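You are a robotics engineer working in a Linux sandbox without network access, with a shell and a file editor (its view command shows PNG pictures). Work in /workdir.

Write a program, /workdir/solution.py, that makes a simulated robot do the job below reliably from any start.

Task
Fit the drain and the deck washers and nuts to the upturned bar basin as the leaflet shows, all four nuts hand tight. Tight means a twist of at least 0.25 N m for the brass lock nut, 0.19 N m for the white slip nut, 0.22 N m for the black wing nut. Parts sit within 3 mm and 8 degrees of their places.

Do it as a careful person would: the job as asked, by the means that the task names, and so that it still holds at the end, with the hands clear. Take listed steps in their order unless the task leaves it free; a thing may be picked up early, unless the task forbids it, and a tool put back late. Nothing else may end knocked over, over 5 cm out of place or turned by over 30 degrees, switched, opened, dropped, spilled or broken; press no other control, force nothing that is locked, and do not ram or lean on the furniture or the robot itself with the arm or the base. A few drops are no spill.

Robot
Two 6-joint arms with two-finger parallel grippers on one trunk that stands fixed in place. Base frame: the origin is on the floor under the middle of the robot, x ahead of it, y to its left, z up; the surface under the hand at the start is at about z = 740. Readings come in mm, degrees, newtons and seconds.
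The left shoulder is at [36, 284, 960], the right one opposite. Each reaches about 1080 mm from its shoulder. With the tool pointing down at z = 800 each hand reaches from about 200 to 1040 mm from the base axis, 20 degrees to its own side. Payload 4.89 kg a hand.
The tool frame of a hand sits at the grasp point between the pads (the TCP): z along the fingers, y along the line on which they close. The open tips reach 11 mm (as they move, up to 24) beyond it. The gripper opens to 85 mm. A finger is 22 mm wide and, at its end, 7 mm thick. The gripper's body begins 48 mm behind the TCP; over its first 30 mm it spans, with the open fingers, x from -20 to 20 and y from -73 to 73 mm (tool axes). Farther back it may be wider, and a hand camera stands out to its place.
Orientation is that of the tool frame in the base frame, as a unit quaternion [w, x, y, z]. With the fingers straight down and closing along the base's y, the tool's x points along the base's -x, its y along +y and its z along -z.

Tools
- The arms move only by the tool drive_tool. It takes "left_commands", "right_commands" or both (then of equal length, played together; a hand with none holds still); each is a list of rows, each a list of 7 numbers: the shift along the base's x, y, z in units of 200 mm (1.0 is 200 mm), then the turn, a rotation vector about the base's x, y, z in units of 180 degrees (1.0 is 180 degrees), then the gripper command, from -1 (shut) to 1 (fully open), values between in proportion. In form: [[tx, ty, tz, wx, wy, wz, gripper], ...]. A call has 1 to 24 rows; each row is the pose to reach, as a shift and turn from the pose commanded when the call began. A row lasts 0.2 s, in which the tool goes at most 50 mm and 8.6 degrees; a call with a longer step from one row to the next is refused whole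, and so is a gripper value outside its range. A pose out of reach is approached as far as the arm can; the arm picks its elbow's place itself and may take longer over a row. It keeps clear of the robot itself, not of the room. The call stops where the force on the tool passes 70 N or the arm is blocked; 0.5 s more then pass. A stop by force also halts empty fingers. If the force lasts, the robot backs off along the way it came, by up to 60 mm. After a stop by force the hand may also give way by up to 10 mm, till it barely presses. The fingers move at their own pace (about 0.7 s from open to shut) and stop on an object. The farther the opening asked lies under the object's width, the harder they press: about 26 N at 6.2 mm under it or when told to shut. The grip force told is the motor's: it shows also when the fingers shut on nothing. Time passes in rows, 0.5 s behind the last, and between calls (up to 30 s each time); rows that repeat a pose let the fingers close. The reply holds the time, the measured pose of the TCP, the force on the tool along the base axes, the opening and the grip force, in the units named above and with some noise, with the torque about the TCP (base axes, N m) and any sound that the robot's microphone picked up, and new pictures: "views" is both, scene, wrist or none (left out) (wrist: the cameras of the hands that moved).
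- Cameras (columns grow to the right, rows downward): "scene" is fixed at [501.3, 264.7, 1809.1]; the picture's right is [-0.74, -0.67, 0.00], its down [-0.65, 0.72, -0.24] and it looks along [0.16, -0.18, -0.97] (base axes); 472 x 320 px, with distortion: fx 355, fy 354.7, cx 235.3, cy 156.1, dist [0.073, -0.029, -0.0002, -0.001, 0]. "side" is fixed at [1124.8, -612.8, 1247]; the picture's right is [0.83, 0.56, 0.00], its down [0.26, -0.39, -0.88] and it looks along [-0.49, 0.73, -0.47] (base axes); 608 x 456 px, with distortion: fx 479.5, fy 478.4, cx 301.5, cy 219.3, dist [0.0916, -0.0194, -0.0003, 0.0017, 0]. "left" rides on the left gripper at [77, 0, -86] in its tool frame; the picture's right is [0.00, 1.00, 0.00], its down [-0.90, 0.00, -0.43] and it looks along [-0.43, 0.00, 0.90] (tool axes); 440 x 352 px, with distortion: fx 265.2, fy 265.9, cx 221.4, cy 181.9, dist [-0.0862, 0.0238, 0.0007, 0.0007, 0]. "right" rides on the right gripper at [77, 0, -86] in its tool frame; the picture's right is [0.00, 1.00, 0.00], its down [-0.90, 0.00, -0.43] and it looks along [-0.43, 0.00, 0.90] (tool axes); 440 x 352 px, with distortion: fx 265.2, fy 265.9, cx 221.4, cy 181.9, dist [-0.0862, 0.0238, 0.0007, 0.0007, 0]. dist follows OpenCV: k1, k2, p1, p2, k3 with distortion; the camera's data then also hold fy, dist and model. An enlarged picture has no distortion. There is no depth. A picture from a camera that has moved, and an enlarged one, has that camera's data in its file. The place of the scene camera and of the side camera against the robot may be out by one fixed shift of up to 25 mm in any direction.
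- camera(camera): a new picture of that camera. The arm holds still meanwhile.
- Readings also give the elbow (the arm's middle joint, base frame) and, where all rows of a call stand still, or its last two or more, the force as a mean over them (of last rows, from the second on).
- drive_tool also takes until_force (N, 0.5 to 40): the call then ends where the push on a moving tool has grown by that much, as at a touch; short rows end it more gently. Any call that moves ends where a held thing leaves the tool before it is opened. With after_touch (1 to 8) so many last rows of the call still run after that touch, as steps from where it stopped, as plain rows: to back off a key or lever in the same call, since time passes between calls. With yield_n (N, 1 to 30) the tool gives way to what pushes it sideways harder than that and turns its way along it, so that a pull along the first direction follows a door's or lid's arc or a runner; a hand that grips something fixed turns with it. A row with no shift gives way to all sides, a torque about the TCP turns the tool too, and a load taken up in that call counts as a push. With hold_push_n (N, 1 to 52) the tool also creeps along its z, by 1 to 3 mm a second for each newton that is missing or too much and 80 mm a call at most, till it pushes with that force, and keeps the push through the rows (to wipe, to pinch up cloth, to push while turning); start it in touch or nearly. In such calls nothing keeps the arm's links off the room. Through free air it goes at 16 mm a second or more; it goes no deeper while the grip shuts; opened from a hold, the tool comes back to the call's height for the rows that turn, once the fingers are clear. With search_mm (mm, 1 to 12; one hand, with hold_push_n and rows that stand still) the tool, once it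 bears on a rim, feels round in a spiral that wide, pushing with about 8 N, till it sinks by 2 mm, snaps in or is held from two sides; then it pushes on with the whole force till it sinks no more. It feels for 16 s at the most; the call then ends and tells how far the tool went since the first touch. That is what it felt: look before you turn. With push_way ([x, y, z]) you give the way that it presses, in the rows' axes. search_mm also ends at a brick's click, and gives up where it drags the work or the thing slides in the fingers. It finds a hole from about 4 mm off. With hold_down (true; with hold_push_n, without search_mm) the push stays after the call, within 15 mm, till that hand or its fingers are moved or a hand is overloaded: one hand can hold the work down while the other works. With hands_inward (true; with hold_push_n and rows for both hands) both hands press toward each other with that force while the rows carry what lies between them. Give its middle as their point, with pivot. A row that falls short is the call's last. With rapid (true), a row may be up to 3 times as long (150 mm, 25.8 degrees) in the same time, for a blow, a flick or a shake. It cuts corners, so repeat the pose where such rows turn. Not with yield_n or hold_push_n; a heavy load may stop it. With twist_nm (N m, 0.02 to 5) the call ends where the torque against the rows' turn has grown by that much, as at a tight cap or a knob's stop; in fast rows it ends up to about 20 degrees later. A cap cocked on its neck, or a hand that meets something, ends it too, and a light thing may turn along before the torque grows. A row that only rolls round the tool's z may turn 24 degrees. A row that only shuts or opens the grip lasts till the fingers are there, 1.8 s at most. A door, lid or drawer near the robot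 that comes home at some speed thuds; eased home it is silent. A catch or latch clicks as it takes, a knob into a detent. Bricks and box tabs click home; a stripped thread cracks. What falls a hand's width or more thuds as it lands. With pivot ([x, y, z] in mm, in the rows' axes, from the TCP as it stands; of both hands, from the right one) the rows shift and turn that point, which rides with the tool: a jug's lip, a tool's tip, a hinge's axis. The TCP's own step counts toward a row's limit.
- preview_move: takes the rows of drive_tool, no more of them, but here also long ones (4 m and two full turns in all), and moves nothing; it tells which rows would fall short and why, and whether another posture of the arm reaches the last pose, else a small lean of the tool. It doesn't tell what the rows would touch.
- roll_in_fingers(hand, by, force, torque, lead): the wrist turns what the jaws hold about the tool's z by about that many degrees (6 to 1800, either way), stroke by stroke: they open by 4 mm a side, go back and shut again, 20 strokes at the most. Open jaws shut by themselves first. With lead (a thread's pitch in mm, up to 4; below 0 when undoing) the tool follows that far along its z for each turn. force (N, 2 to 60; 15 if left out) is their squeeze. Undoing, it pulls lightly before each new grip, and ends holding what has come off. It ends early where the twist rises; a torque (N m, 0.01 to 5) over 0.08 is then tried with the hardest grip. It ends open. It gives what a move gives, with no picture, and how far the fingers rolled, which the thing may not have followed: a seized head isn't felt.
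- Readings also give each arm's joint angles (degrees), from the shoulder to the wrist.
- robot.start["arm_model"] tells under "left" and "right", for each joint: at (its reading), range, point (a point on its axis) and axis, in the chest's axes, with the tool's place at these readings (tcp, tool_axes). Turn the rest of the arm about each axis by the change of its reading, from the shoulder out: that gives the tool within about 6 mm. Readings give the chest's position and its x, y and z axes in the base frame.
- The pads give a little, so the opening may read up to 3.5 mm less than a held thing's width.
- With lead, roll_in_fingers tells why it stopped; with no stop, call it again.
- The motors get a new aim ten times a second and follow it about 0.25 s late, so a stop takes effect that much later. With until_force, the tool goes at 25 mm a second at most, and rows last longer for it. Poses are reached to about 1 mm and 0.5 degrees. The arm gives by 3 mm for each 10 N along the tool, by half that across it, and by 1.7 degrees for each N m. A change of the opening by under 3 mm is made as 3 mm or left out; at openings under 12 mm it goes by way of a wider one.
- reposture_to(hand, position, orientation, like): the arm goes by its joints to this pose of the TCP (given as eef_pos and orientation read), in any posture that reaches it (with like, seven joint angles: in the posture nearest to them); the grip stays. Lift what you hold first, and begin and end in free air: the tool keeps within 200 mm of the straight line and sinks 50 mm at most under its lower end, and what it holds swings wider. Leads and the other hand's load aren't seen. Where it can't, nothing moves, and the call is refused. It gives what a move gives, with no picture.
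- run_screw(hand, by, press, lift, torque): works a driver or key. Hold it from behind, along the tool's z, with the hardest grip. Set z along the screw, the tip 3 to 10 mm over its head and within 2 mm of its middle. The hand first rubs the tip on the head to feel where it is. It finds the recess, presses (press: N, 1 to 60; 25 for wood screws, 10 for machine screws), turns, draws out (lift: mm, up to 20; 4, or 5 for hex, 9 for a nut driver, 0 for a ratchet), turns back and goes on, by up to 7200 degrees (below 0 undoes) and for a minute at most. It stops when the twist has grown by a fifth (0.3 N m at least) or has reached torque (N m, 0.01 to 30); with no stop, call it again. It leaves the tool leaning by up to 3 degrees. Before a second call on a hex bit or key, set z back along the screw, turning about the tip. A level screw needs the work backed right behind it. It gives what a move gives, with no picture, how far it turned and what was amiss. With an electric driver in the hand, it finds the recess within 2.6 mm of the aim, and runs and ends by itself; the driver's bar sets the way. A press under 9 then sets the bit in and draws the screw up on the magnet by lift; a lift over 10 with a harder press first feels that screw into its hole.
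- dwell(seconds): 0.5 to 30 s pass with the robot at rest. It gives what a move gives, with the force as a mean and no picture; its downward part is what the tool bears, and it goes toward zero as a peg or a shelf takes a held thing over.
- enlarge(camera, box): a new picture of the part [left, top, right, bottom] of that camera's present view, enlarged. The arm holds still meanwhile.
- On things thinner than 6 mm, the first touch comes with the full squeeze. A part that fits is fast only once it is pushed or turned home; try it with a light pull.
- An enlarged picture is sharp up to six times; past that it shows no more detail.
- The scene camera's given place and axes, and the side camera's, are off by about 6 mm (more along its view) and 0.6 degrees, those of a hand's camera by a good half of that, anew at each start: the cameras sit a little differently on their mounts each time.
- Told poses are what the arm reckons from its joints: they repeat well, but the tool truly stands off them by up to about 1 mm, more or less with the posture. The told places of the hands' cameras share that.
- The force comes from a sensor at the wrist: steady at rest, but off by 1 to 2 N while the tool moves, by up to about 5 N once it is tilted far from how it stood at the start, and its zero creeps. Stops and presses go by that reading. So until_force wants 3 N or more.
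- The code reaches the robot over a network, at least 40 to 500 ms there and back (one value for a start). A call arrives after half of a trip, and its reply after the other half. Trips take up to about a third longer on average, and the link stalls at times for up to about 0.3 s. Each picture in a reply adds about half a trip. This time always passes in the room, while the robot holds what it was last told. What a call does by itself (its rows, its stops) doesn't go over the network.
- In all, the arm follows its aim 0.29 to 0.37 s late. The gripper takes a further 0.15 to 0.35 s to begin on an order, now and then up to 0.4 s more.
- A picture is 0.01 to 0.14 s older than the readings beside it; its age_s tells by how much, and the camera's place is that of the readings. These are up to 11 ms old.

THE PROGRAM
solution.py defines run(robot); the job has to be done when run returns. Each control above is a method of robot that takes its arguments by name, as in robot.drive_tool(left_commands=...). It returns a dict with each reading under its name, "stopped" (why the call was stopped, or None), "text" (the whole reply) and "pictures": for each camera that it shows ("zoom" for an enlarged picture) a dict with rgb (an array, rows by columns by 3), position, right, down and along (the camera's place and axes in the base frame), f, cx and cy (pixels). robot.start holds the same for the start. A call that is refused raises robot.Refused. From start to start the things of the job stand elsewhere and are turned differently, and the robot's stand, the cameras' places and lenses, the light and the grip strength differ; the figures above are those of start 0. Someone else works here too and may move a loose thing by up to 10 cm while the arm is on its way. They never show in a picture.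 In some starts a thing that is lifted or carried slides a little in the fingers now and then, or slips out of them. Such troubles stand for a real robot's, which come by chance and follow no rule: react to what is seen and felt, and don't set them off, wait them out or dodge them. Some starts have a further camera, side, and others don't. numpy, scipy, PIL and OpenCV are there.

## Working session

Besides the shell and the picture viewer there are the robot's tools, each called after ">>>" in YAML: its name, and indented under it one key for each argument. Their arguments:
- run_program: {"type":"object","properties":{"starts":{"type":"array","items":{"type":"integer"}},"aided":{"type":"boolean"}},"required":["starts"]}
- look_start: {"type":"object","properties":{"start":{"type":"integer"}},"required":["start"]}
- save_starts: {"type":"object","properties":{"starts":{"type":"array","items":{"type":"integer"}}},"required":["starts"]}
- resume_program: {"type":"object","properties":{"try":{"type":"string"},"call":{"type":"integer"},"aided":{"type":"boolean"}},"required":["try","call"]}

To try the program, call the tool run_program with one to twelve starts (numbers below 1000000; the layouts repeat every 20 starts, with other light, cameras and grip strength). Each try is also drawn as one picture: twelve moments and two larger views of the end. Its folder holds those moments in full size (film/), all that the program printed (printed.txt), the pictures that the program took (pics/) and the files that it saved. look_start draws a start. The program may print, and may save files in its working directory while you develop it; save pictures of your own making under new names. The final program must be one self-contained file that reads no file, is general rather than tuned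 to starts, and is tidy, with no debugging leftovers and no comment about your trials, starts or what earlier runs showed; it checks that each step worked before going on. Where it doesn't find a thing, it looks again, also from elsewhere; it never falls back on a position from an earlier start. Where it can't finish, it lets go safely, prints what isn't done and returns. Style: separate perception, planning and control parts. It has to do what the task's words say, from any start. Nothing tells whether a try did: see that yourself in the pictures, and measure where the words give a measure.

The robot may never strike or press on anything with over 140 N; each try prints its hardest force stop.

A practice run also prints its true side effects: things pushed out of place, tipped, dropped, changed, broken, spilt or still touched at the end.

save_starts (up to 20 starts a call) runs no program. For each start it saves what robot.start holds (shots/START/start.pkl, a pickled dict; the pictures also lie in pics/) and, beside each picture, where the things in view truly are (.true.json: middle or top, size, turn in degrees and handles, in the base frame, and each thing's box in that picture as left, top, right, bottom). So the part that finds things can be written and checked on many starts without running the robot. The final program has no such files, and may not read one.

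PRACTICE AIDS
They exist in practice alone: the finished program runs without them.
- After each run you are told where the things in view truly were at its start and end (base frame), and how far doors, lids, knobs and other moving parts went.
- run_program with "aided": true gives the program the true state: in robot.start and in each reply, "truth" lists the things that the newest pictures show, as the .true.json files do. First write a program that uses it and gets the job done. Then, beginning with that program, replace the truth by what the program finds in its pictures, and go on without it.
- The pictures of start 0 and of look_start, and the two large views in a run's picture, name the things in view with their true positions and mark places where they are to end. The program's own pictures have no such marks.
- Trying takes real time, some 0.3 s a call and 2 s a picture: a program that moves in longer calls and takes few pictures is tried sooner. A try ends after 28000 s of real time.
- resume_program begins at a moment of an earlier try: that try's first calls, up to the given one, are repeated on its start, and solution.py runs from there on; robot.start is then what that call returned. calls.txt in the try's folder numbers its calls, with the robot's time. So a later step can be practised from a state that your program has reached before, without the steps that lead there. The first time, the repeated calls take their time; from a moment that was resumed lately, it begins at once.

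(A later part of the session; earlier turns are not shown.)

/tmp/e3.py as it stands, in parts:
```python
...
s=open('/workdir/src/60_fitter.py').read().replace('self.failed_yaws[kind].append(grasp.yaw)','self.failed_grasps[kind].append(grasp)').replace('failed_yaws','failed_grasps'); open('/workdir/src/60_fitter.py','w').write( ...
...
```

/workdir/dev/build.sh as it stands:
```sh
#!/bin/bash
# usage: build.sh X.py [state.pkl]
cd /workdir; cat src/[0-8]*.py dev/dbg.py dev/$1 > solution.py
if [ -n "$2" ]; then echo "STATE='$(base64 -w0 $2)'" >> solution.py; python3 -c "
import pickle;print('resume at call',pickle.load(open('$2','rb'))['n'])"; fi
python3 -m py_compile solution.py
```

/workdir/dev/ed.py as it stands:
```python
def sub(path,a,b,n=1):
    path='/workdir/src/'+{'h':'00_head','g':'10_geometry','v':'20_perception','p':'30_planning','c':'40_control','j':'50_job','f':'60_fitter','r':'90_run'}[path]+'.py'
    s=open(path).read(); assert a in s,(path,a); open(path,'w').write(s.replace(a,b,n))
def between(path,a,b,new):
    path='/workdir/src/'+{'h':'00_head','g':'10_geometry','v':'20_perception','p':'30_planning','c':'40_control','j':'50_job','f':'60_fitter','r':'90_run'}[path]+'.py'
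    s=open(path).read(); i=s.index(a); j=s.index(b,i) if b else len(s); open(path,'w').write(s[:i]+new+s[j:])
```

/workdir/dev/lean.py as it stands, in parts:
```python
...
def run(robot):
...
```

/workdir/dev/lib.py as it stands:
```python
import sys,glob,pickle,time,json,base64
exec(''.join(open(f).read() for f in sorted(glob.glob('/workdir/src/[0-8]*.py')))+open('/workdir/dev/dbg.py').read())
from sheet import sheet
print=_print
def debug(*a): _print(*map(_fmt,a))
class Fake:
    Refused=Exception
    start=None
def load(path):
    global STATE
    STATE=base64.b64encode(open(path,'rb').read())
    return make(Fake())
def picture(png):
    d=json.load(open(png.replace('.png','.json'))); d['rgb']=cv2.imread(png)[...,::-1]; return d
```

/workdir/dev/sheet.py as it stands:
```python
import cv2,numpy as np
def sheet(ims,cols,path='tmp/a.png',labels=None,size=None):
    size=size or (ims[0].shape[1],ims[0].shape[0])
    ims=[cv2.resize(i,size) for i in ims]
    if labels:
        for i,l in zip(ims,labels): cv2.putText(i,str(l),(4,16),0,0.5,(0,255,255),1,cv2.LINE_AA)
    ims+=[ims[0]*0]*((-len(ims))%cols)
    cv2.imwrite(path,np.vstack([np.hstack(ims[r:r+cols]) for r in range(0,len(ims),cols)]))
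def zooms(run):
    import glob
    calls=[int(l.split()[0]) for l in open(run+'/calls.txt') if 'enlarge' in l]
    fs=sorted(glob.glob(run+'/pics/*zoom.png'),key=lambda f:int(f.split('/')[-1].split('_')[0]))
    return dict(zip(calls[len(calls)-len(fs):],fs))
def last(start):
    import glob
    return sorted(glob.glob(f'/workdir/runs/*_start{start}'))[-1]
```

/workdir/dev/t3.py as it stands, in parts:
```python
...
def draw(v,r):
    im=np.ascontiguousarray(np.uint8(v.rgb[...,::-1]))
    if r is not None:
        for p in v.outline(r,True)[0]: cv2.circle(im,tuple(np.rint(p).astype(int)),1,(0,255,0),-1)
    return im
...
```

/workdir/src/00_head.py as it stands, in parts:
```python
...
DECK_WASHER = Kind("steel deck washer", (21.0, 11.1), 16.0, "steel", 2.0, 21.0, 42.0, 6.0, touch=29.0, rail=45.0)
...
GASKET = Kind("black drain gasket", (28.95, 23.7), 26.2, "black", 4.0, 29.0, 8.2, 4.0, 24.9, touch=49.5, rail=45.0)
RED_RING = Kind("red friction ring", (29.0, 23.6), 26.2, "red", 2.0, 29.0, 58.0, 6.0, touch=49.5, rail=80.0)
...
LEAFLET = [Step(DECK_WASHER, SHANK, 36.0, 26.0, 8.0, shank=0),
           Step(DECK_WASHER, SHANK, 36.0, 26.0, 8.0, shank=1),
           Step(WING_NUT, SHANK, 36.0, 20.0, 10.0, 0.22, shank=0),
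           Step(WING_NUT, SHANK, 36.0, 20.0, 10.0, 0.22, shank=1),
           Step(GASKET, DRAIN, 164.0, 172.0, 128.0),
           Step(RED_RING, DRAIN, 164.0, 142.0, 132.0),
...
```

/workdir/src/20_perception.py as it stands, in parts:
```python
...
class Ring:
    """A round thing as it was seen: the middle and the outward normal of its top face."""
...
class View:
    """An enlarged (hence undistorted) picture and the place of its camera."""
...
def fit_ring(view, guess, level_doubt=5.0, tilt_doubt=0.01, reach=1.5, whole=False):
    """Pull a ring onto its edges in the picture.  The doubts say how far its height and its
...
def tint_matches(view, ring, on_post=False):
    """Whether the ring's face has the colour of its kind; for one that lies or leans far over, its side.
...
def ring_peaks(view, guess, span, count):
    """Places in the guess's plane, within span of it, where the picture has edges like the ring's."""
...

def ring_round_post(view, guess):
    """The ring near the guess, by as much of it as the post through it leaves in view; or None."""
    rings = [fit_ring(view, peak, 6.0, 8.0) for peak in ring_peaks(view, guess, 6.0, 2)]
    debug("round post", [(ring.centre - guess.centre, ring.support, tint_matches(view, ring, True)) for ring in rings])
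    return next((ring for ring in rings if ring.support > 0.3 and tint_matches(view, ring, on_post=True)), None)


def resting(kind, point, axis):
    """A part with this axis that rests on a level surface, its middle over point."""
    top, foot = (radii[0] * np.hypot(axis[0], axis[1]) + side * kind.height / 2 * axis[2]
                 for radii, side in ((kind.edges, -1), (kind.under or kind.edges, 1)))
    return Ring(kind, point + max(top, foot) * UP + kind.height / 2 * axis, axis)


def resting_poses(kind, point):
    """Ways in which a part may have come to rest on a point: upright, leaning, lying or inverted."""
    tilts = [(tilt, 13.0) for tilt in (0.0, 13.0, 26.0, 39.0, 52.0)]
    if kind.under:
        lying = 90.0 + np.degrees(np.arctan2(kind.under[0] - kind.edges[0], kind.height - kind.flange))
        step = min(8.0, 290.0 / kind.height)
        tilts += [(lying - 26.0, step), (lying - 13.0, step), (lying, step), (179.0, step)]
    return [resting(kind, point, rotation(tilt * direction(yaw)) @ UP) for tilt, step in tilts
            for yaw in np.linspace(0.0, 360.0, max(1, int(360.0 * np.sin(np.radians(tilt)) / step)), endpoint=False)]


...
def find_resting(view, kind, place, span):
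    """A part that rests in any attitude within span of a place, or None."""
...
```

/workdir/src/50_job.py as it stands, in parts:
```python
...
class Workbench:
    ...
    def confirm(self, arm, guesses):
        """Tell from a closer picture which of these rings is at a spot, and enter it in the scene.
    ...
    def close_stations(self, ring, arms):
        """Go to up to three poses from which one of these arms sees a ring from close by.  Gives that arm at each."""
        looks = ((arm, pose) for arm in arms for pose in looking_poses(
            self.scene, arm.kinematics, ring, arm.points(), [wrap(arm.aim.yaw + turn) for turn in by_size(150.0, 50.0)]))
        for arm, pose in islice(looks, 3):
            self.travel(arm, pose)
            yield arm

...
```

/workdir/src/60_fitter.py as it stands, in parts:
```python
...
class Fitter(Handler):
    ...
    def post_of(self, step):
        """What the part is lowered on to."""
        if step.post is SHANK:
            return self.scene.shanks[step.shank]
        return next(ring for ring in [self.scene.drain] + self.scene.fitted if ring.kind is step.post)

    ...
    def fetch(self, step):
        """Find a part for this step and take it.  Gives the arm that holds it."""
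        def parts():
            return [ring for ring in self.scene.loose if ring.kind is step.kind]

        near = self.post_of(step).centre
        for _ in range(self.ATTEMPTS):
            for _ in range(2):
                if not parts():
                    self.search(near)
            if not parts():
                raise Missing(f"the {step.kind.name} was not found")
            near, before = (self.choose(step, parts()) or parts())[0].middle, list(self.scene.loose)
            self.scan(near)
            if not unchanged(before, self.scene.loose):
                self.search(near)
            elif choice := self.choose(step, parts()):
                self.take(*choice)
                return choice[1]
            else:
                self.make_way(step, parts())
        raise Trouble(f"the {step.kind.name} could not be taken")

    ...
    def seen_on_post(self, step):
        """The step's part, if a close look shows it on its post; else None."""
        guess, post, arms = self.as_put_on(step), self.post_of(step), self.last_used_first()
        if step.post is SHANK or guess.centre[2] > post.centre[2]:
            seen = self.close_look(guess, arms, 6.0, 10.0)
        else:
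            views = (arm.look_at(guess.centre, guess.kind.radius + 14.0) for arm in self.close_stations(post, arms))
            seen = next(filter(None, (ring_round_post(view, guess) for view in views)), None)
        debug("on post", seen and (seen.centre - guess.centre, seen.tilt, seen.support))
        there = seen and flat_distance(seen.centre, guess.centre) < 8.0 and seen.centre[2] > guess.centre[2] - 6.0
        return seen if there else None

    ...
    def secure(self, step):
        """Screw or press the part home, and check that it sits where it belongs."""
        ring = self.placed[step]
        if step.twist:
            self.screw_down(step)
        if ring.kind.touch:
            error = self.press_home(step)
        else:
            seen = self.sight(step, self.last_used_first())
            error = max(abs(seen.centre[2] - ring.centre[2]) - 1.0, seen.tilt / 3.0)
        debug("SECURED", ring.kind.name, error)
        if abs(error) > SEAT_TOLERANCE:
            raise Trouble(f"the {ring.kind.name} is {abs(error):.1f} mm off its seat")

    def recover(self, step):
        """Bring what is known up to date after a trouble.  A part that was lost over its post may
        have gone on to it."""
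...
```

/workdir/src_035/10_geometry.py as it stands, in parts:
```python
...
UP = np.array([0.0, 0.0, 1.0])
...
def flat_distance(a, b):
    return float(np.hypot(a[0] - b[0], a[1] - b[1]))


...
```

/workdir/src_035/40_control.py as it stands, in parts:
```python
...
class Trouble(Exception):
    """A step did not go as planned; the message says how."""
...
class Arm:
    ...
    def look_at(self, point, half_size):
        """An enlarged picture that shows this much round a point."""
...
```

```bash
cd /workdir/dev; cat > lg.sh <<'EOF'
#!/bin/bash
# usage: lg.sh RUN FROM TO
awk -v a=$2 -v b=$3 '{n=substr($1,2)+0} n>=a&&n<=b' /workdir/runs/$1/log.txt | grep -v "twist\|free\|STATE\|resting\|confirm.*) ()" | sed 's/np.float64//g; s/ F \[.*gap/ gap/; s/stopped in row.*asked.*//' | cut -c1-${4:-170}
EOF
chmod +x lg.sh; echo 504; ./lg.sh 039_start504 96 260;  ./lg.sh 039_start504 630 690; echo 506; ./lg.sh 039_start506 128 305; echo 514; ./lg.sh 039_start514 125 192
```

```text
504
[96 214s] PRINT Trying again: test slip steel deck washer [19.9 -0.8 19.8].
[106 246s] on post None
[109 256s] inspect [640.4 124.2 748. ] left
[111 260s] inspect [640.4 124.2 748. ] left
[115 276s] aside steel deck washer [ 726.9 -179.5  753. ] 0.00 0.00 right Grasp(yaw=(0.0), pitch=0.0, opening=56.0, shallow=0.0, cost=(-6.5))
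[119 297s] hover steel deck washer right 0.00 0.00 0.00 [ 726.9 -179.5  754. ] ([ 726.3 -179.3  754.3], 0.11, 0.98)
[122 304s] down False -0.2 p [ 726.2 -178.8  770.5] yaw 0.00 gap 56.40 
[125 307s] held ([-0.1  0.7  0.4], 0.11, 0.91) gap 42.10
[125 307s] PRINT Trying again: there is no room to put the steel deck washer down.
[129 349s] put [ 726.9 -179.5  753. ] 0 -0.1 p [ 726.5 -179.4  770.5] yaw 0.00 gap 42.10 
[131 352s] PRINT Trying again: the steel deck washer can't be put on as it was held.
[137 385s] inspect [658.9 123.7 748. ] left
[137 385s] aside steel deck washer [659.  123.4 766.6] 52.59 -10.16 right Grasp(yaw=169.83836799887217, pitch=0.0, opening=56.0, shallow=4.0, cost=(8.755956825872762))
[144 415s] down True 1.4 p [659.8 123.5 782.5] yaw -189.98 gap 55.60 
[151 437s] put [ 658.9 -179.6  753. ] 0 0.5 p [ 671.3 -179.   763.4] yaw -0.10 gap 42.10 
[157 448s] confirm ((steel deck washer, 0.90)) ((steel deck washer, [ 726.4 -179.6  755.1], 0.41, 1.00))
[158 448s] confirm ((steel deck washer, 0.85)) ((steel deck washer, [ 658.  -179.2  754.7], 0.18, 0.93))
[162 466s] hover steel deck washer right 0.00 0.00 0.00 [ 658.2 -179.2  754. ] ([ 658.2 -179.2  754.1], 0.14, 0.98)
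[165 472s] down False -0.3 p [ 658.3 -179.2  770.1] yaw 0.00 gap 56.40 
[167 476s] STOP stopped in row 2 (right hand): the held thing left the tool; the commanded pose is now the measured one 85.30 30.80
[170 481s] PRINT Trying again: the steel deck washer slipped out of the right hand.
[174 491s] confirm ((steel deck washer, 0.89)) ((steel deck washer, [ 657.8 -179.6  755.2], 0.42, 0.96))
[180 513s] hover steel deck washer right 0.00 0.00 0.00 [ 658.1 -179.6  754. ] ([ 657.6 -179.4  754.3], 0.16, 0.99)
[183 519s] down False 0.5 p [ 657.8 -179.6  771.1] yaw 0.00 gap 55.90 
[186 523s] held ([-0.5  0.1  0.3], 0.45, 0.89) gap 42.10
[189 531s] post -40.00 13.00 [640.4 124.2 776. ] ([-0.2  0.   0. ], 1.00)
[190 531s] held ([-0.   0.  -0.4], 0.10, 0.81) gap 41.60
[193 540s] lowered 12.86 False [-0.4 -0.1  0.2]
[198 549s] sight tap shank ([-0.1 -0.3 -0.6], 0.00, 1.00)
[203 565s] touch right 0.00 -39.97 0.11 [-0.7 -0.6  1.5]
[205 568s] SECURED steel deck washer 0.11
[212 599s] hover steel deck washer right 0.00 0.00 0.00 [ 726.9 -179.6  754. ] ([ 726.6 -179.3  754.3], 0.01, 0.98)
[215 605s] down False -0.5 p [ 726.8 -179.1  770.2] yaw -0.23 gap 56.40 
[218 609s] held ([-0.6  0.3  0.4], 0.36, 0.91) gap 42.10
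[221 617s] post 0.00 14.00 [663.5 -24.4 776. ] ([-0.4  0.3  0. ], 1.00)
[222 617s] held ([-0.1  0.   0.1], 0.29, 0.79) gap 42.10
[225 626s] lowered 13.61 False [-0.1 -0.3  0.1]
[230 634s] sight tap shank ([-0.  -0.2  0.3], 0.00, 1.00)
[235 648s] touch right 0.00 -0.06 0.31 [-0.4 -0.3  0.9]
[237 651s] SECURED steel deck washer 0.31
[244 684s] hover black wing nut left 32.74 0.00 0.00 [852.2 443.3 776. ] ([852.5 442.9 776.9], 0.12, 0.99)
[247 690s] down False 0.0 p [852.4 442.8 784.7] yaw 32.88 gap 44.00 
[250 694s] held ([-0.4  0.1  0.2], 0.16, 0.92) gap 30.00
[253 705s] post 0.00 10.00 [640.2 124.2 776. ] ([-0.  -0.2  0.1], 1.00)
[254 705s] held ([ 0. -0. -0.], 0.02, 0.87) gap 30.00
[260 715s] PRINT Trying again: test slip black wing nut [-15.9 -20.9  27.6].
[630 1595s] held ([-0.  0. -0.], 0.03, 0.82) gap 7.60
[636 1604s] PRINT Trying again: test slip black drain gasket [-3.  17.4 24.3].
[638 1615s] round post (([ 5.3  4.1 -1.8], 0.34, False))
[640 1618s] round post (([ 5.9 -2.2 -1.9], 0.38, True))
[640 1618s] on post ([ 5.9 -2.2 -1.9], 4.92, 0.38)
[641 1618s] sight drain ([-0.1  0.5  2. ], 0.00, 0.76)
[645 1630s] touch left 0.00 -50.18 3.32 [ 0.1 -0.7  0. ]
[646 1632s] pushed 10.00 [1.2 0.8 2.2]
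[647 1635s] pushed 20.00 [ 2.7  2.2 -0.1]
[649 1638s] SECURED black drain gasket -0.08
[656 1670s] hover red friction ring left 0.00 0.00 0.00 [740.2 311.7 754. ] ([739.8 311.  754.6], 0.15, 0.96)
[659 1676s] down False 0.3 p [739.7 311.1 768.4] yaw -0.00 gap 72.10 
[662 1680s] held ([-0.4  0.1 -0. ], 0.12, 0.94) gap 58.10
[665 1689s] post 0.00 138.00 [816.3  75.5 901. ] ([-0.  -0.2 -0. ], 0.56)
[666 1689s] held ([0. 0. 0.], 0.05, 0.95) gap 58.10
[672 1699s] PRINT Trying again: test slip red friction ring [-4.5 22.3 24.5].
[674 1710s] round post (([2.8 5.3 1.6], 0.31, False))
[676 1713s] round post (([0.7 6.  1.1], 0.21, False))
[678 1718s] round post (([3.3 3.5 0.4], 0.35, False))
[678 1718s] on post None
[680 1720s] inspect [816.3  75.4 868. ] left
[682 1725s] inspect [816.3  75.4 868. ] left
506
[128 263s] PRINT Trying again: test slip steel deck washer [-16.4  -5.7  28. ].
[138 297s] on post None
[141 305s] inspect [554.5  24.2 748. ] left
[149 331s] hover steel deck washer right 0.00 0.00 0.00 [ 670.9 -283.8  754. ] ([ 671.5 -283.1  753.5], 0.04, 0.99)
[152 336s] down False 0.3 p [ 671.4 -283.1  770.2] yaw -0.11 gap 56.40 
[155 339s] held ([ 0.3 -0.3 -0.1], 0.10, 0.90) gap 42.10
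[158 348s] post 20.00 14.00 [554.5  24.2 776. ] ([ 0.   0.1 -0. ], 0.66)
[159 348s] held ([-0.  0.  0.], 0.16, 0.86) gap 42.10
[162 352s] lowered 37.10 True [ 0.4 -0.5 -0.8]
[163 360s] searched [-0.1  0.8 11.1] stopped in row 2 (right hand): it sank and bears again, or is held from two sides; the commanded pose is now the measured one
[168 366s] sight tap shank ([-0.1 -0.1 -0.4], 0.00, 1.00)
[173 380s] touch right 12.00 20.04 0.54 [0.4 0.3 1.2]
[175 382s] SECURED steel deck washer 0.54
[179 400s] confirm ((steel deck washer, 0.56)) ((steel deck washer, [524.8  14.8 750.6], 3.99, 0.67), (steel deck washer, [524.8  14.8 750.7], 4.34, 0.65))
[180 400s] confirm ((black wing nut, 0.44), (steel deck washer, 0.44)) ((steel deck washer, [553.9  25.3 753.2], 4.35, 0.59))
[183 410s] confirm ((black wing nut, 0.55), (chrome tailpiece, 0.44), (steel deck washer, 0.42)) ((steel deck washer, [553.1  25.2 754.7], 4.63, 0.64), (steel deck washer
[183 410s] aside steel deck washer [524.1  14.9 753. ] 0.00 0.00 left Grasp(yaw=(0.0), pitch=35.0, opening=49.0, shallow=3.0, cost=(-0.038446808892523165))
[187 448s] hover steel deck washer left 0.00 35.00 3.00 [524.1  14.9 754. ] ([525.9  14.4 750.6], 0.37, 0.60)
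[190 455s] down True -0.8 p [522.5  14.3 771.5] yaw -0.22 gap 49.20 
[193 464s] PRINT Trying again: the fingers missed the steel deck washer.
[195 479s] inspect [554.5  24.3 748. ] left
[197 482s] inspect [554.5  24.3 748. ] left
[201 487s] confirm ((steel deck washer, 0.56)) ((steel deck washer, [525.2  14.1 752.1], 0.72, 0.62))
[202 487s] confirm ((black wing nut, 0.54), (steel deck washer, 0.51), (chrome tailpiece, 0.45)) ((steel deck washer, [553.5  25.2 754.4], 6.06, 0.66), (steel deck washer
[205 501s] confirm ((black wing nut, 0.52), (steel deck washer, 0.46)) ((steel deck washer, [553.9  25.1 753.8], 4.73, 0.62), (steel deck washer, [555.3  25.3 749.6], 3.3
[205 501s] aside steel deck washer [524.7  14.1 753. ] 0.00 0.00 left Grasp(yaw=(30.0), pitch=35.0, opening=49.0, shallow=3.0, cost=(0.402144641927066))
[209 536s] hover steel deck washer left 30.00 35.00 3.00 [524.7  14.1 754. ] ([526.3  14.  750.3], 0.39, 0.75)
[212 542s] down True -0.7 p [523.3  12.4 771.4] yaw 29.85 gap 49.20 
[214 545s] STOP stopped in row 2 (left hand): the held thing left the tool; the commanded pose is now the measured one 33.60 28.80
[217 549s] PRINT Trying again: the steel deck washer slipped out of the left hand.
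[219 564s] inspect [554.5  24.3 748. ] left
[221 567s] inspect [554.5  24.3 748. ] left
[225 572s] confirm ((steel deck washer, 0.60)) ((steel deck washer, [522.8  16.5 752.8], 4.93, 0.70), (steel deck washer, [522.8  16.4 752.9], 5.20, 0.68))
[228 580s] aside steel deck washer [522.5  16.5 753. ] 0.00 0.00 left Grasp(yaw=(0.0), pitch=35.0, opening=49.0, shallow=3.0, cost=(3.902144641927066))
[232 614s] hover steel deck washer left 0.00 35.00 3.00 [522.5  16.5 754. ] ([524.5  16.2 750.2], 0.34, 0.71)
[235 621s] down True -0.6 p [521.2  16.3 771.4] yaw -0.03 gap 49.20 
[238 624s] held ([ 0.5 -0.8  0.1], 0.08, 0.84) gap 40.70
[242 637s] STOP stopped in row 6 (left hand): the held thing left the tool; the commanded pose is now the measured one 34.50 28.80
[243 639s] PRINT Trying again: the steel deck washer slipped out of the left hand.
[249 664s] confirm ((steel deck washer, 0.86)) ((steel deck washer, [ 607.6 -276.9  754.1], 0.50, 0.99))
[255 685s] hover steel deck washer right 0.00 0.00 0.00 [ 607.6 -276.9  754. ] ([ 607.5 -276.8  753.7], 0.13, 0.99)
[258 690s] down False -0.4 p [ 607.9 -276.8  769.7] yaw -0.00 gap 56.40 
[261 694s] held ([ 0.  -0.4  0.2], 0.70, 0.91) gap 42.10
[264 701s] post 40.00 15.00 [ 541.8 -125.4  776. ] ([ 0.2  0.4 -0. ], 1.00)
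[265 701s] held ([ 0.  0. -0.], 0.16, 0.94) gap 42.10
[268 709s] lowered 15.07 False [-0.1  0.1 -0.7]
[273 716s] sight tap shank ([0. 0. 0.], 0.00, 1.00)
[278 731s] touch right 0.00 40.00 -0.49 [-0.1 -0.4  0.2]
[280 733s] SECURED steel deck washer -0.49
[288 776s] hover black wing nut left -79.31 0.00 0.00 [835.9 153.8 776. ] ([835.7 153.2 776.2], 0.03, 0.98)
[291 782s] down False 0.1 p [836.3 153.1 784. ] yaw -79.13 gap 44.40 
[294 785s] held ([ 0.7 -0.1  0.2], 0.17, 0.86) gap 29.90
[297 796s] post 0.00 10.00 [554.5  24.3 776. ] None
[305 811s] basin ([-0.7 -1.5 -0. ], 0.11) (([714.7 -64.6 900.5]), (), ([ 541.8 -125.4  775.7]))
[305 811s] PRINT Trying again: the tap shank was not where it had been.
514
[125 260s] PRINT Trying again: test slip steel deck washer [-8.4 -7.  22. ].
[135 296s] on post None
[138 306s] inspect [687.6  27.4 748. ] left
[140 309s] inspect [687.6  27.4 748. ] left
[145 318s] inspect [680.4  23.1 748. ] left
[147 322s] inspect [680.4  23.1 748. ] left
[151 330s] inspect [681.6  17.1 748. ] left
[153 334s] inspect [681.6  17.1 748. ] left
[157 342s] inspect [686.8  14.1 748. ] left
[159 346s] inspect [686.8  14.1 748. ] left
[163 354s] inspect [689.3  16.7 748. ] left
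[165 358s] inspect [689.3  16.7 748. ] left
[170 368s] confirm ((steel deck washer, 0.68), (white tailpiece washer, 0.43)) ((steel deck washer, [677.9  20.2 769.6], 66.44, 0.72), (steel deck washer, [681.8  23.9 76
[176 391s] hover steel deck washer right 0.00 0.00 0.00 [ 724.1 -277.7  754. ] ([ 724.  -277.9  754.1], 0.11, 0.98)
[179 397s] down False 0.1 p [ 724.2 -277.8  770.6] yaw 0.00 gap 56.50 
[182 400s] held ([0.3 0.  0.3], 0.36, 0.92) gap 42.00
[185 408s] post -40.00 25.00 [687.6  27.4 776. ] None
[192 422s] basin ([ 1.1  2.6 -0. ], -0.13) (([847.1 -63.3 900.3]), (), ([ 672.8 -121.2  775.7]))
[192 422s] PRINT Trying again: the tap shank was not where it had been.
```

```bash
cd /workdir/dev; grep -h "round post" ../runs/037_start41[168]/log.txt | cut -c1-150; python3 - <<'EOF'
from ed import *
between('v','def ring_round_post','def resting(kind','''def ring_round_post(view, guess, top):
    """The ring round a post, at the guess or higher up to top, by as much of it as the post leaves in view; or None."""
    guesses = [Ring(guess.kind, np.r_[guess.centre[:2], z]) for z in np.arange(guess.centre[2], top, 4.0)]
    rings = [fit_ring(view, peak, 3.0, 8.0) for level in guesses for peak in ring_peaks(view, level, 2.5, 1)]
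    debug("round post", [(ring.centre - guess.centre, ring.support, tint_matches(view, ring, True)) for ring in rings])
    rings = [ring for ring in rings if ring.support > 0.4 and flat_distance(ring.centre, guess.centre) < 3.0
             and tint_matches(view, ring, on_post=True)]
    return max(rings, key=lambda ring: ring.support, default=None)


''')
sub('v','''        tilts += [(lying - 26.0, step), (lying - 13.0, step), (lying, step), (179.0, step)]
''','''        tilts += [(lying - 26.0, step), (lying - 13.0, step), (lying, step), (179.0, step)]
    else:
        tilts += [(63.0, 10.0), (72.0, 8.0)]
''')
sub('f','''            views = (arm.look_at(guess.centre, guess.kind.radius + 14.0) for arm in self.close_stations(post, arms))
            seen = next(filter(None, (ring_round_post(view, guess) for view in views)), None)
''','''            top = min(post.centre[2], guess.centre[2] + 26.0)
            views = (arm.look_at(guess.centre, guess.kind.radius + 18.0) for arm in self.close_stations(post, arms))
            seen = next(filter(None, (ring_round_post(view, guess, top) for view in views)), None)
''')
sub('f','''        """Find a part for this step and take it.  Gives the arm that holds it."""
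        def parts():
            return [ring for ring in self.scene.loose if ring.kind is step.kind]

        near = self.post_of(step).centre
''','''        """Find a part for this step and take it.  Gives the arm that holds it.  A part next to the
        post goes first, since it would be in the way of another."""
        def parts():
            found = [ring for ring in self.scene.loose if ring.kind is step.kind]
            return [ring for ring in found if flat_distance(ring.middle, post) < 110.0] or found

        near = post = self.post_of(step).centre
''')
sub('f','''            raise Trouble(f"the {ring.kind.name} is {abs(error):.1f} mm off its seat")
''','''            raise Trouble(f"the {ring.kind.name} is {abs(error):.1f} mm off its seat")
        if ring.kind in (GASKET, RED_RING) and not self.seen_on_post(step):
            raise Trouble(f"the {ring.kind.name} is not to be seen round the drain")
''')
EOF
cat > t15.py <<'EOF'
from lib import *
from sheet import *
from t3 import draw
import re,lib
ims=[];labs=[]
def go(run,calls,kind):
    log=open(f'../runs/{run}/log.txt').read(); z=zooms('../runs/'+run)
    num=lambda s:np.array([float(x) for x in s.split()])
    cor={m[1]:num(m[2]) for m in re.finditer(r'calibrated (\w+) [^\[]*\[([^\]]*)\]',log)}
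    pl={int(m[1]):(num(m[2]),m[3]) for m in re.finditer(r'\[(\d+) \d+s\] inspect \[([^\]]*)\] (\w+)',log)}
    for k in calls:
        v=View(picture(z[k]),cor[pl[k][1]]); t=time.time(); r=find_resting(v,kind,pl[k][0]+2*UP,35.); ims.append(draw(v,r)); labs.append(f'{run[-3:]} {k} {time.time()-t:.1f}s')
go('039_start514',[138,140,145,147,151,153],DECK_WASHER); go('039_start504',[109,111],DECK_WASHER); go('039_start504',[680,682],RED_RING); go('039_start504',[680,682],GASKET)
sheet(ims,4,path='../tmp/a.png',labels=labs,size=(396,316))
EOF
python3 t15.py
```

```text
[410 791s] round post (([ 1.3 -1.3 -0.2], 0.27, False))
[412 794s] round post (([-4.2  4.6  0.3], 0.30, False), ([ 0.9 -7.1 -6.7], 0.38, False))
[414 798s] round post (([ 5.5  2.9 -2.2], 0.32, False))
[495 971s] round post (([-0.7 -0.8 -2.1], 0.61, False))
[497 974s] round post (([-0.7 -0.7 -2.4], 0.53, False))
[499 977s] round post (([-0.4 -0.8 -2.2], 0.69, False))
[429 868s] round post (([ 5.5  3.7 -1.1], 0.45, True), ([-5.2 -2.7  2.8], 0.21, True))
[462 946s] round post (([ 0.3 -0.5  0.3], 0.56, True))
[463 946s] round post (([ 0.4 -0.5  0.2], 0.57, True))
[511 1071s] round post (([-0.4 -0.2  0.4], 0.76, True))
[768 1545s] round post (([-1.  -0.6  0.6], 0.48, True))
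[405 890s] round post (([ 1.  -0.9  3. ], 0.48, True))
[437 968s] round post (([-0.6  0.6  2.9], 0.54, True))
[438 968s] round post (([-0.5  0.7  2.7], 0.54, True))
[487 1098s] round post (([0.  0.1 0.5], 0.77, True))
[655 1487s] round post (([-0.5 -0.5  0.4], 0.45, True))
resting steel deck washer ([679.   22.  768.1], 69.30, -144.55, 0.85)
resting steel deck washer ([679.2  21.6 767.1], 69.14, -144.48, 0.84)
resting steel deck washer ([679.2  22.1 767.9], 69.30, -144.46, 0.85)
resting steel deck washer ([679.5  21.9 767.9], 69.24, -144.48, 0.85)
resting steel deck washer ([679.2  21.8 768.7], 69.35, -144.46, 0.84)
resting steel deck washer ([679.5  21.8 767.9], 69.33, -144.42, 0.83)
resting steel deck washer ([657.7 123.4 768.7], 68.90, 171.01, 0.70)
resting steel deck washer ([658.8 123.6 765.8], 52.79, -10.26, 0.85)
resting red friction ring ([807.1  94.3 895.5], 69.37, 123.36, 0.80)
resting red friction ring ([806.8  94.7 896.1], 69.09, 123.32, 0.82)
resting black drain gasket ([825.   85.8 900.5], 54.26, 48.90, 0.42)
resting black drain gasket ([824.1  85.4 894.6], 59.06, 49.21, 0.81)
```

View /workdir/tmp/a.png

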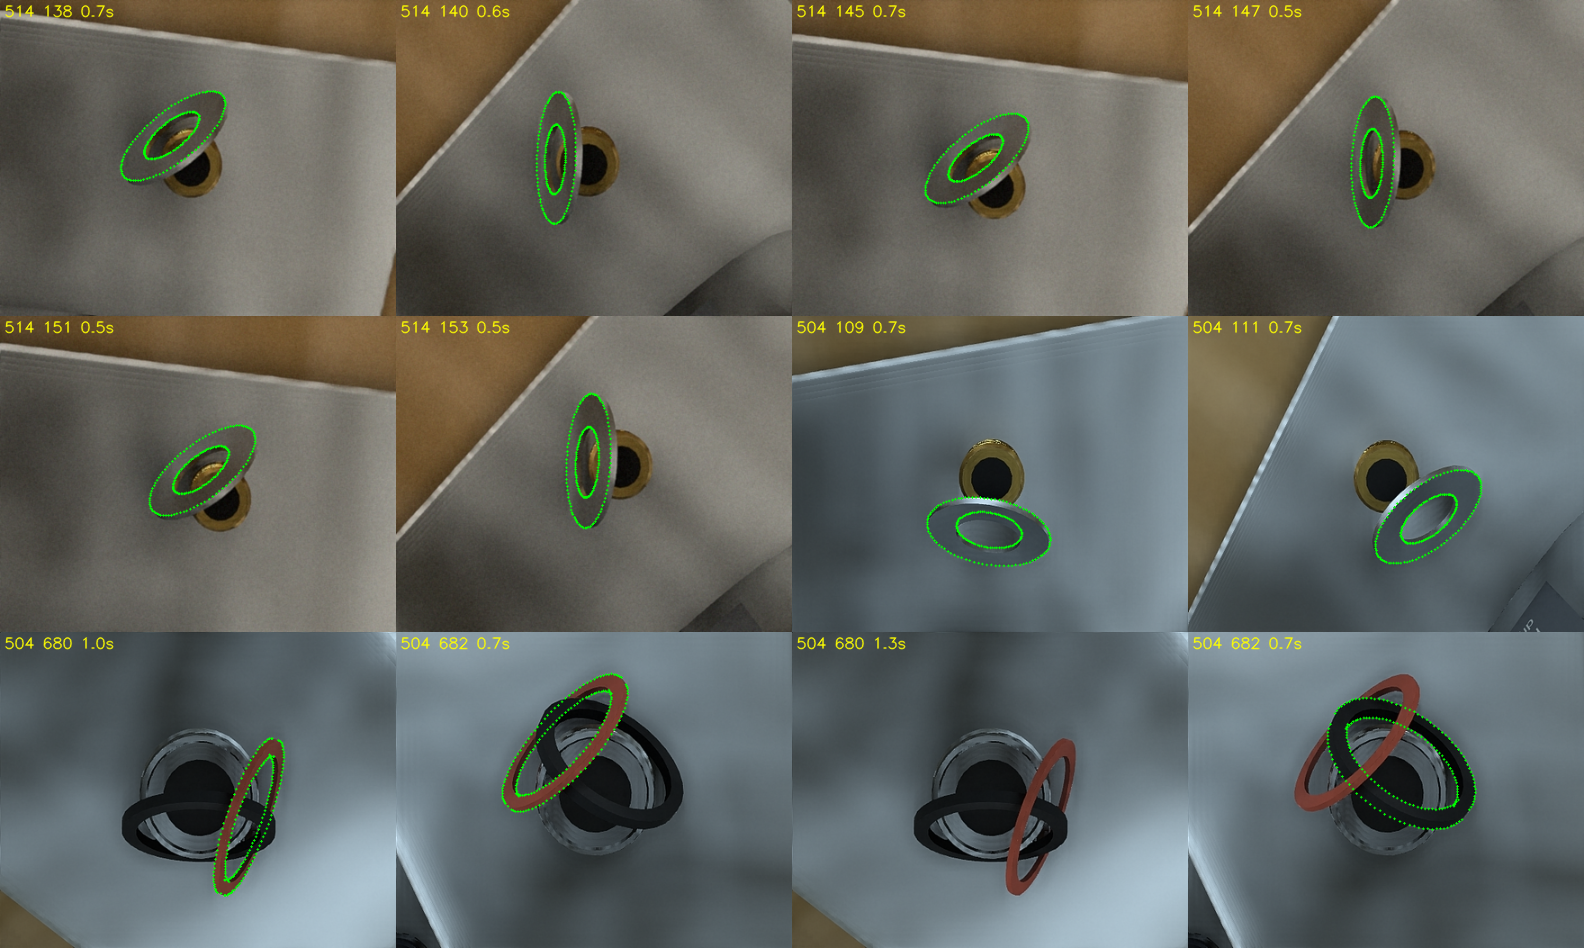

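```bash
cd /workdir/dev; cat > t16.py <<'EOF'
from lib import *
from sheet import *
from t3 import draw
import re,lib
lib.debug=lambda *a:None
ims=[];labs=[]
def go(run,calls,i):
    log=open(f'../runs/{run}/log.txt').read(); z=zooms('../runs/'+run); st=LEAFLET[i]
    num=lambda s:np.array([float(x) for x in s.split()])
    cor={m[1]:num(m[2]) for m in re.finditer(r'calibrated (\w+) [^\[]*\[([^\]]*)\]',log)}
    for k in calls:
        m=[m for m in re.finditer(r'\[(\d+) \d+s\] post [^\[]*\[([^\]]*)\] \(\[([^\]]*)\]',log) if int(m[1])<k][-1]; P=num(m[2])+num(m[3])
        side=[m[2] for m in re.finditer(r'\[(\d+) \d+s\] hover [a-z ]+ (left|right)',log) if int(m[1])<k][-1]
        g=Ring(st.kind,np.r_[P[:2],740+st.seat+st.kind.height+(8.5 if st.twist else 0)])
        v=View(picture(z[k]),cor[side]); r=ring_round_post(v,g,min(P[2],g.centre[2]+26)); ims.append(draw(v,r)); labs.append(f'{run[-3:]} {k} {st.kind.name[:9]}')
        print(run,k,st.kind.name,r and (r.centre-g.centre,round(r.tilt),round(r.support,2)))
go('037_start416',[429],4);go('037_start418',[405],4);go('037_start411',[410,414],4);go('039_start504',[638,640],4)
go('037_start416',[462],5);go('037_start418',[437],5);go('037_start411',[495,497],5);go('037_start411',[495,497,499],4)
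go('037_start416',[511],6);go('038_start413',[597,599],6);go('037_start416',[768],9);go('037_start418',[655],9)
sheet(ims,6,path='../tmp/a.png',labels=labs,size=(264,211))
EOF
python3 t16.py
```

```text
037_start416 429 black drain gasket (array([-0.9, -0.2, 12.6]), 4, 0.77)
037_start418 405 black drain gasket (array([ 0.5, -1.1, 10.3]), 3, 0.46)
037_start411 410 black drain gasket None
037_start411 414 black drain gasket None
039_start504 638 black drain gasket None
039_start504 640 black drain gasket (array([-2. , -0.9, 16.2]), 3, 0.4)
037_start416 462 red friction ring (array([ 0. , -0.6,  2.5]), 5, 0.57)
037_start418 437 red friction ring (array([-0.8,  0.6,  5.3]), 7, 0.6)
037_start411 495 red friction ring None
037_start411 497 red friction ring None
037_start411 495 black drain gasket (array([-0.7, -0.7,  0.6]), 2, 0.64)
037_start411 497 black drain gasket (array([-0.5, -0.8,  0. ]), 1, 0.57)
037_start411 499 black drain gasket (array([-0.5, -0.6,  0.5]), 1, 0.66)
037_start416 511 brass lock nut (array([-0.5, -0.2,  0.3]), 0, 0.76)Traceback (most recent call last):
  File "/workdir/dev/t16.py", line 19, in <module>
    go('037_start416',[511],6);go('038_start413',[597,599],6);go('037_start416',[768],9);go('037_start418',[655],9)
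                               ~~^^^^^^^^^^^^^^^^^^^^^^^^^^^^
  File "/workdir/dev/t16.py", line 15, in go
    v=View(picture(z[k]),cor[side]); r=ring_round_post(v,g,min(P[2],g.centre[2]+26)); ims.append(draw(v,r)); labs.append(f'{run[-3:]} {k} {st.kind.name[:9]}')
                         ~~~^^^^^^
KeyError: 'left'
```

View /workdir/tmp/a.png

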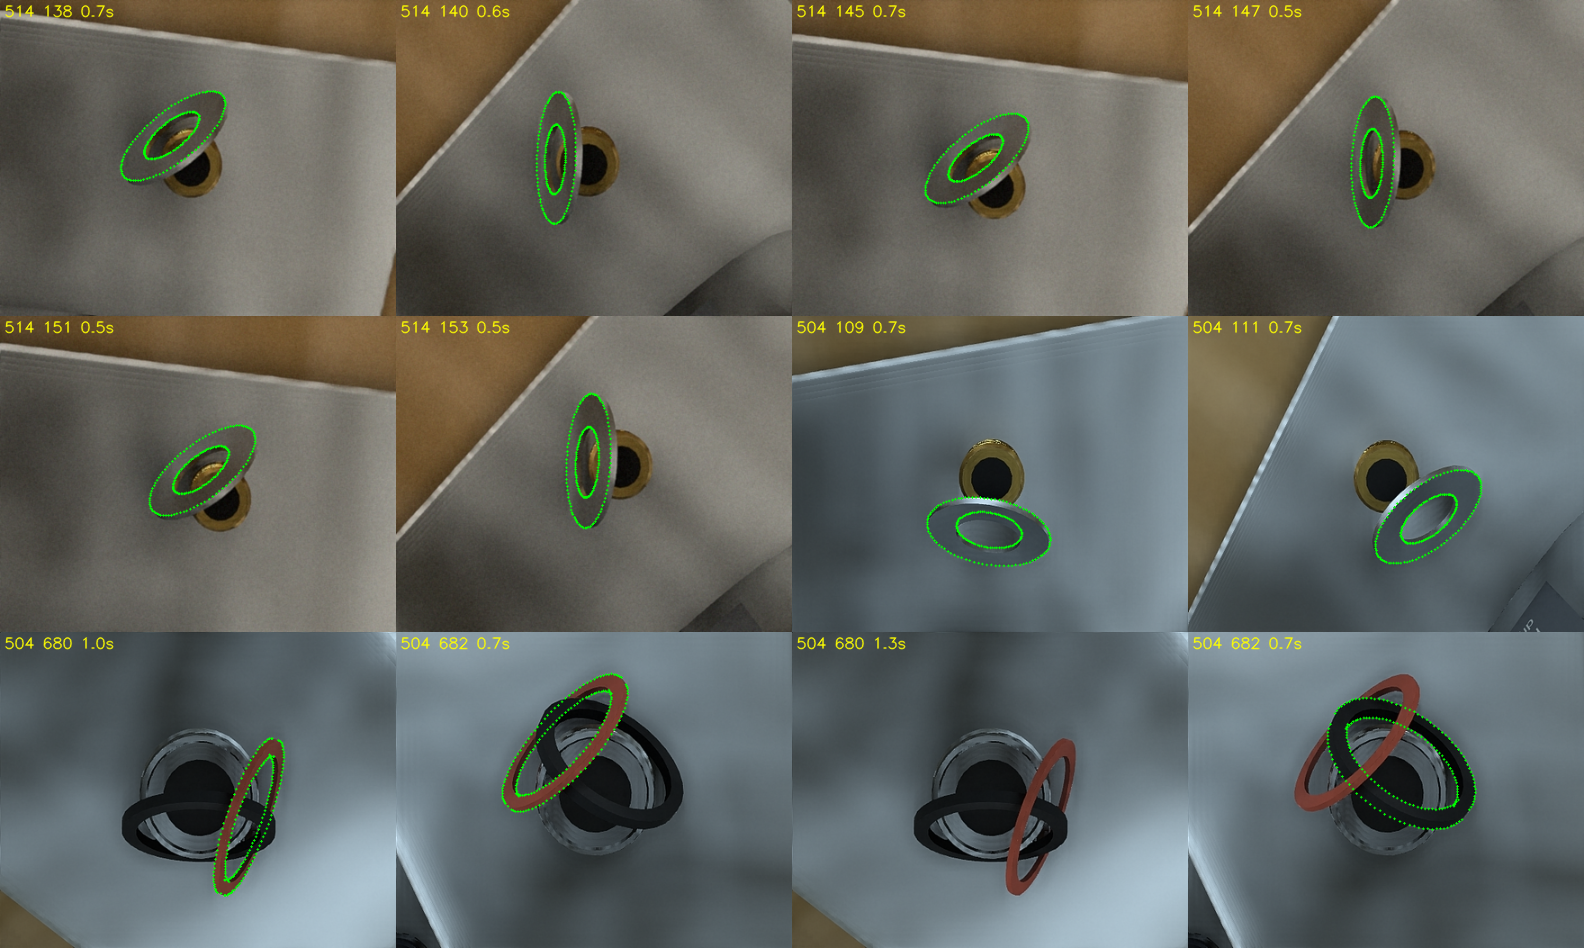

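```bash
cd /workdir/dev; sed -i "s/go('038_start413',\[597,599\],6);//" t16.py; python3 t16.py | tail -3
```

```text
037_start416 511 brass lock nut (array([-0.5, -0.2,  0.3]), 0, 0.76)
037_start416 768 white slip nut (array([-1.1, -0.7,  1.1]), 3, 0.48)
037_start418 655 white slip nut None
```

View /workdir/tmp/a.png

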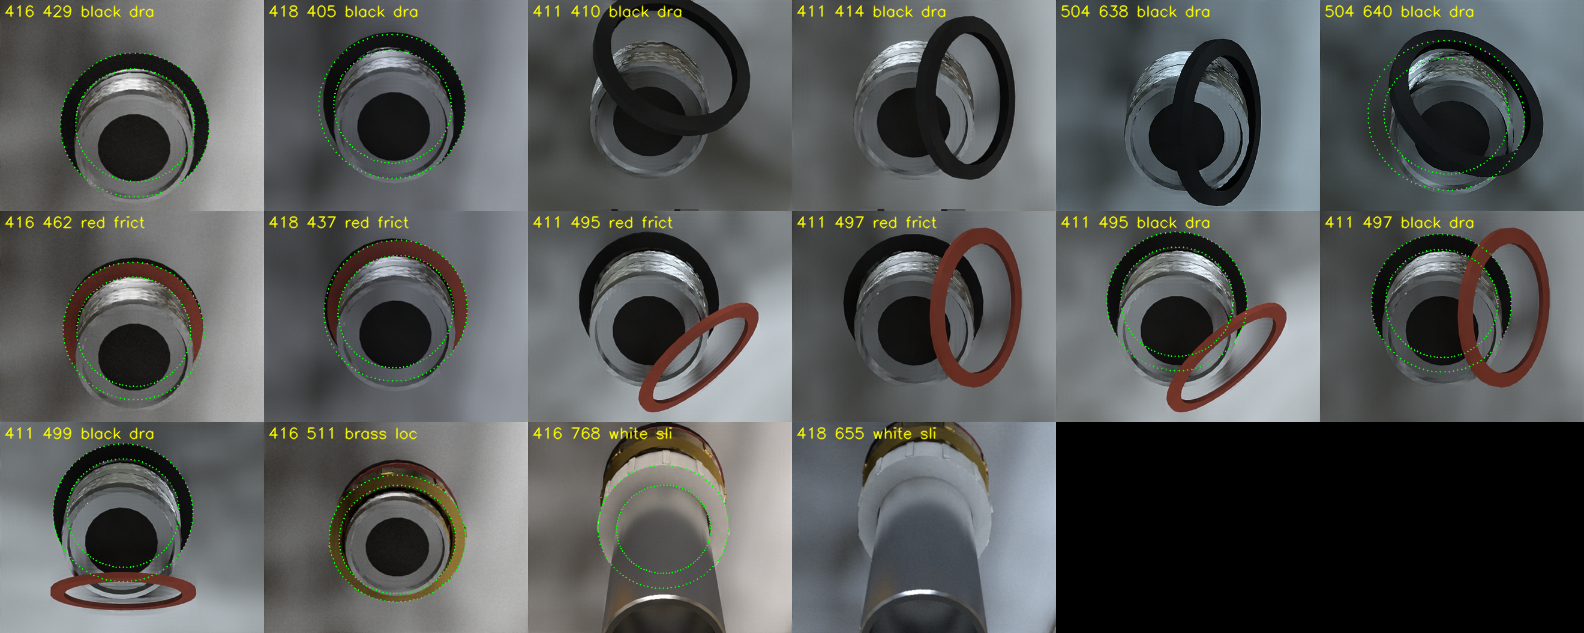

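```bash
cd /workdir/dev; python3 - <<'EOF'
from ed import *
sub('v','if ring.support > 0.4 and flat_distance(ring.centre, guess.centre) < 3.0','if ring.support > 0.43 and flat_distance(ring.centre, guess.centre) < 3.0')
EOF
./build.sh lean.py
```

```text
(no output)
```

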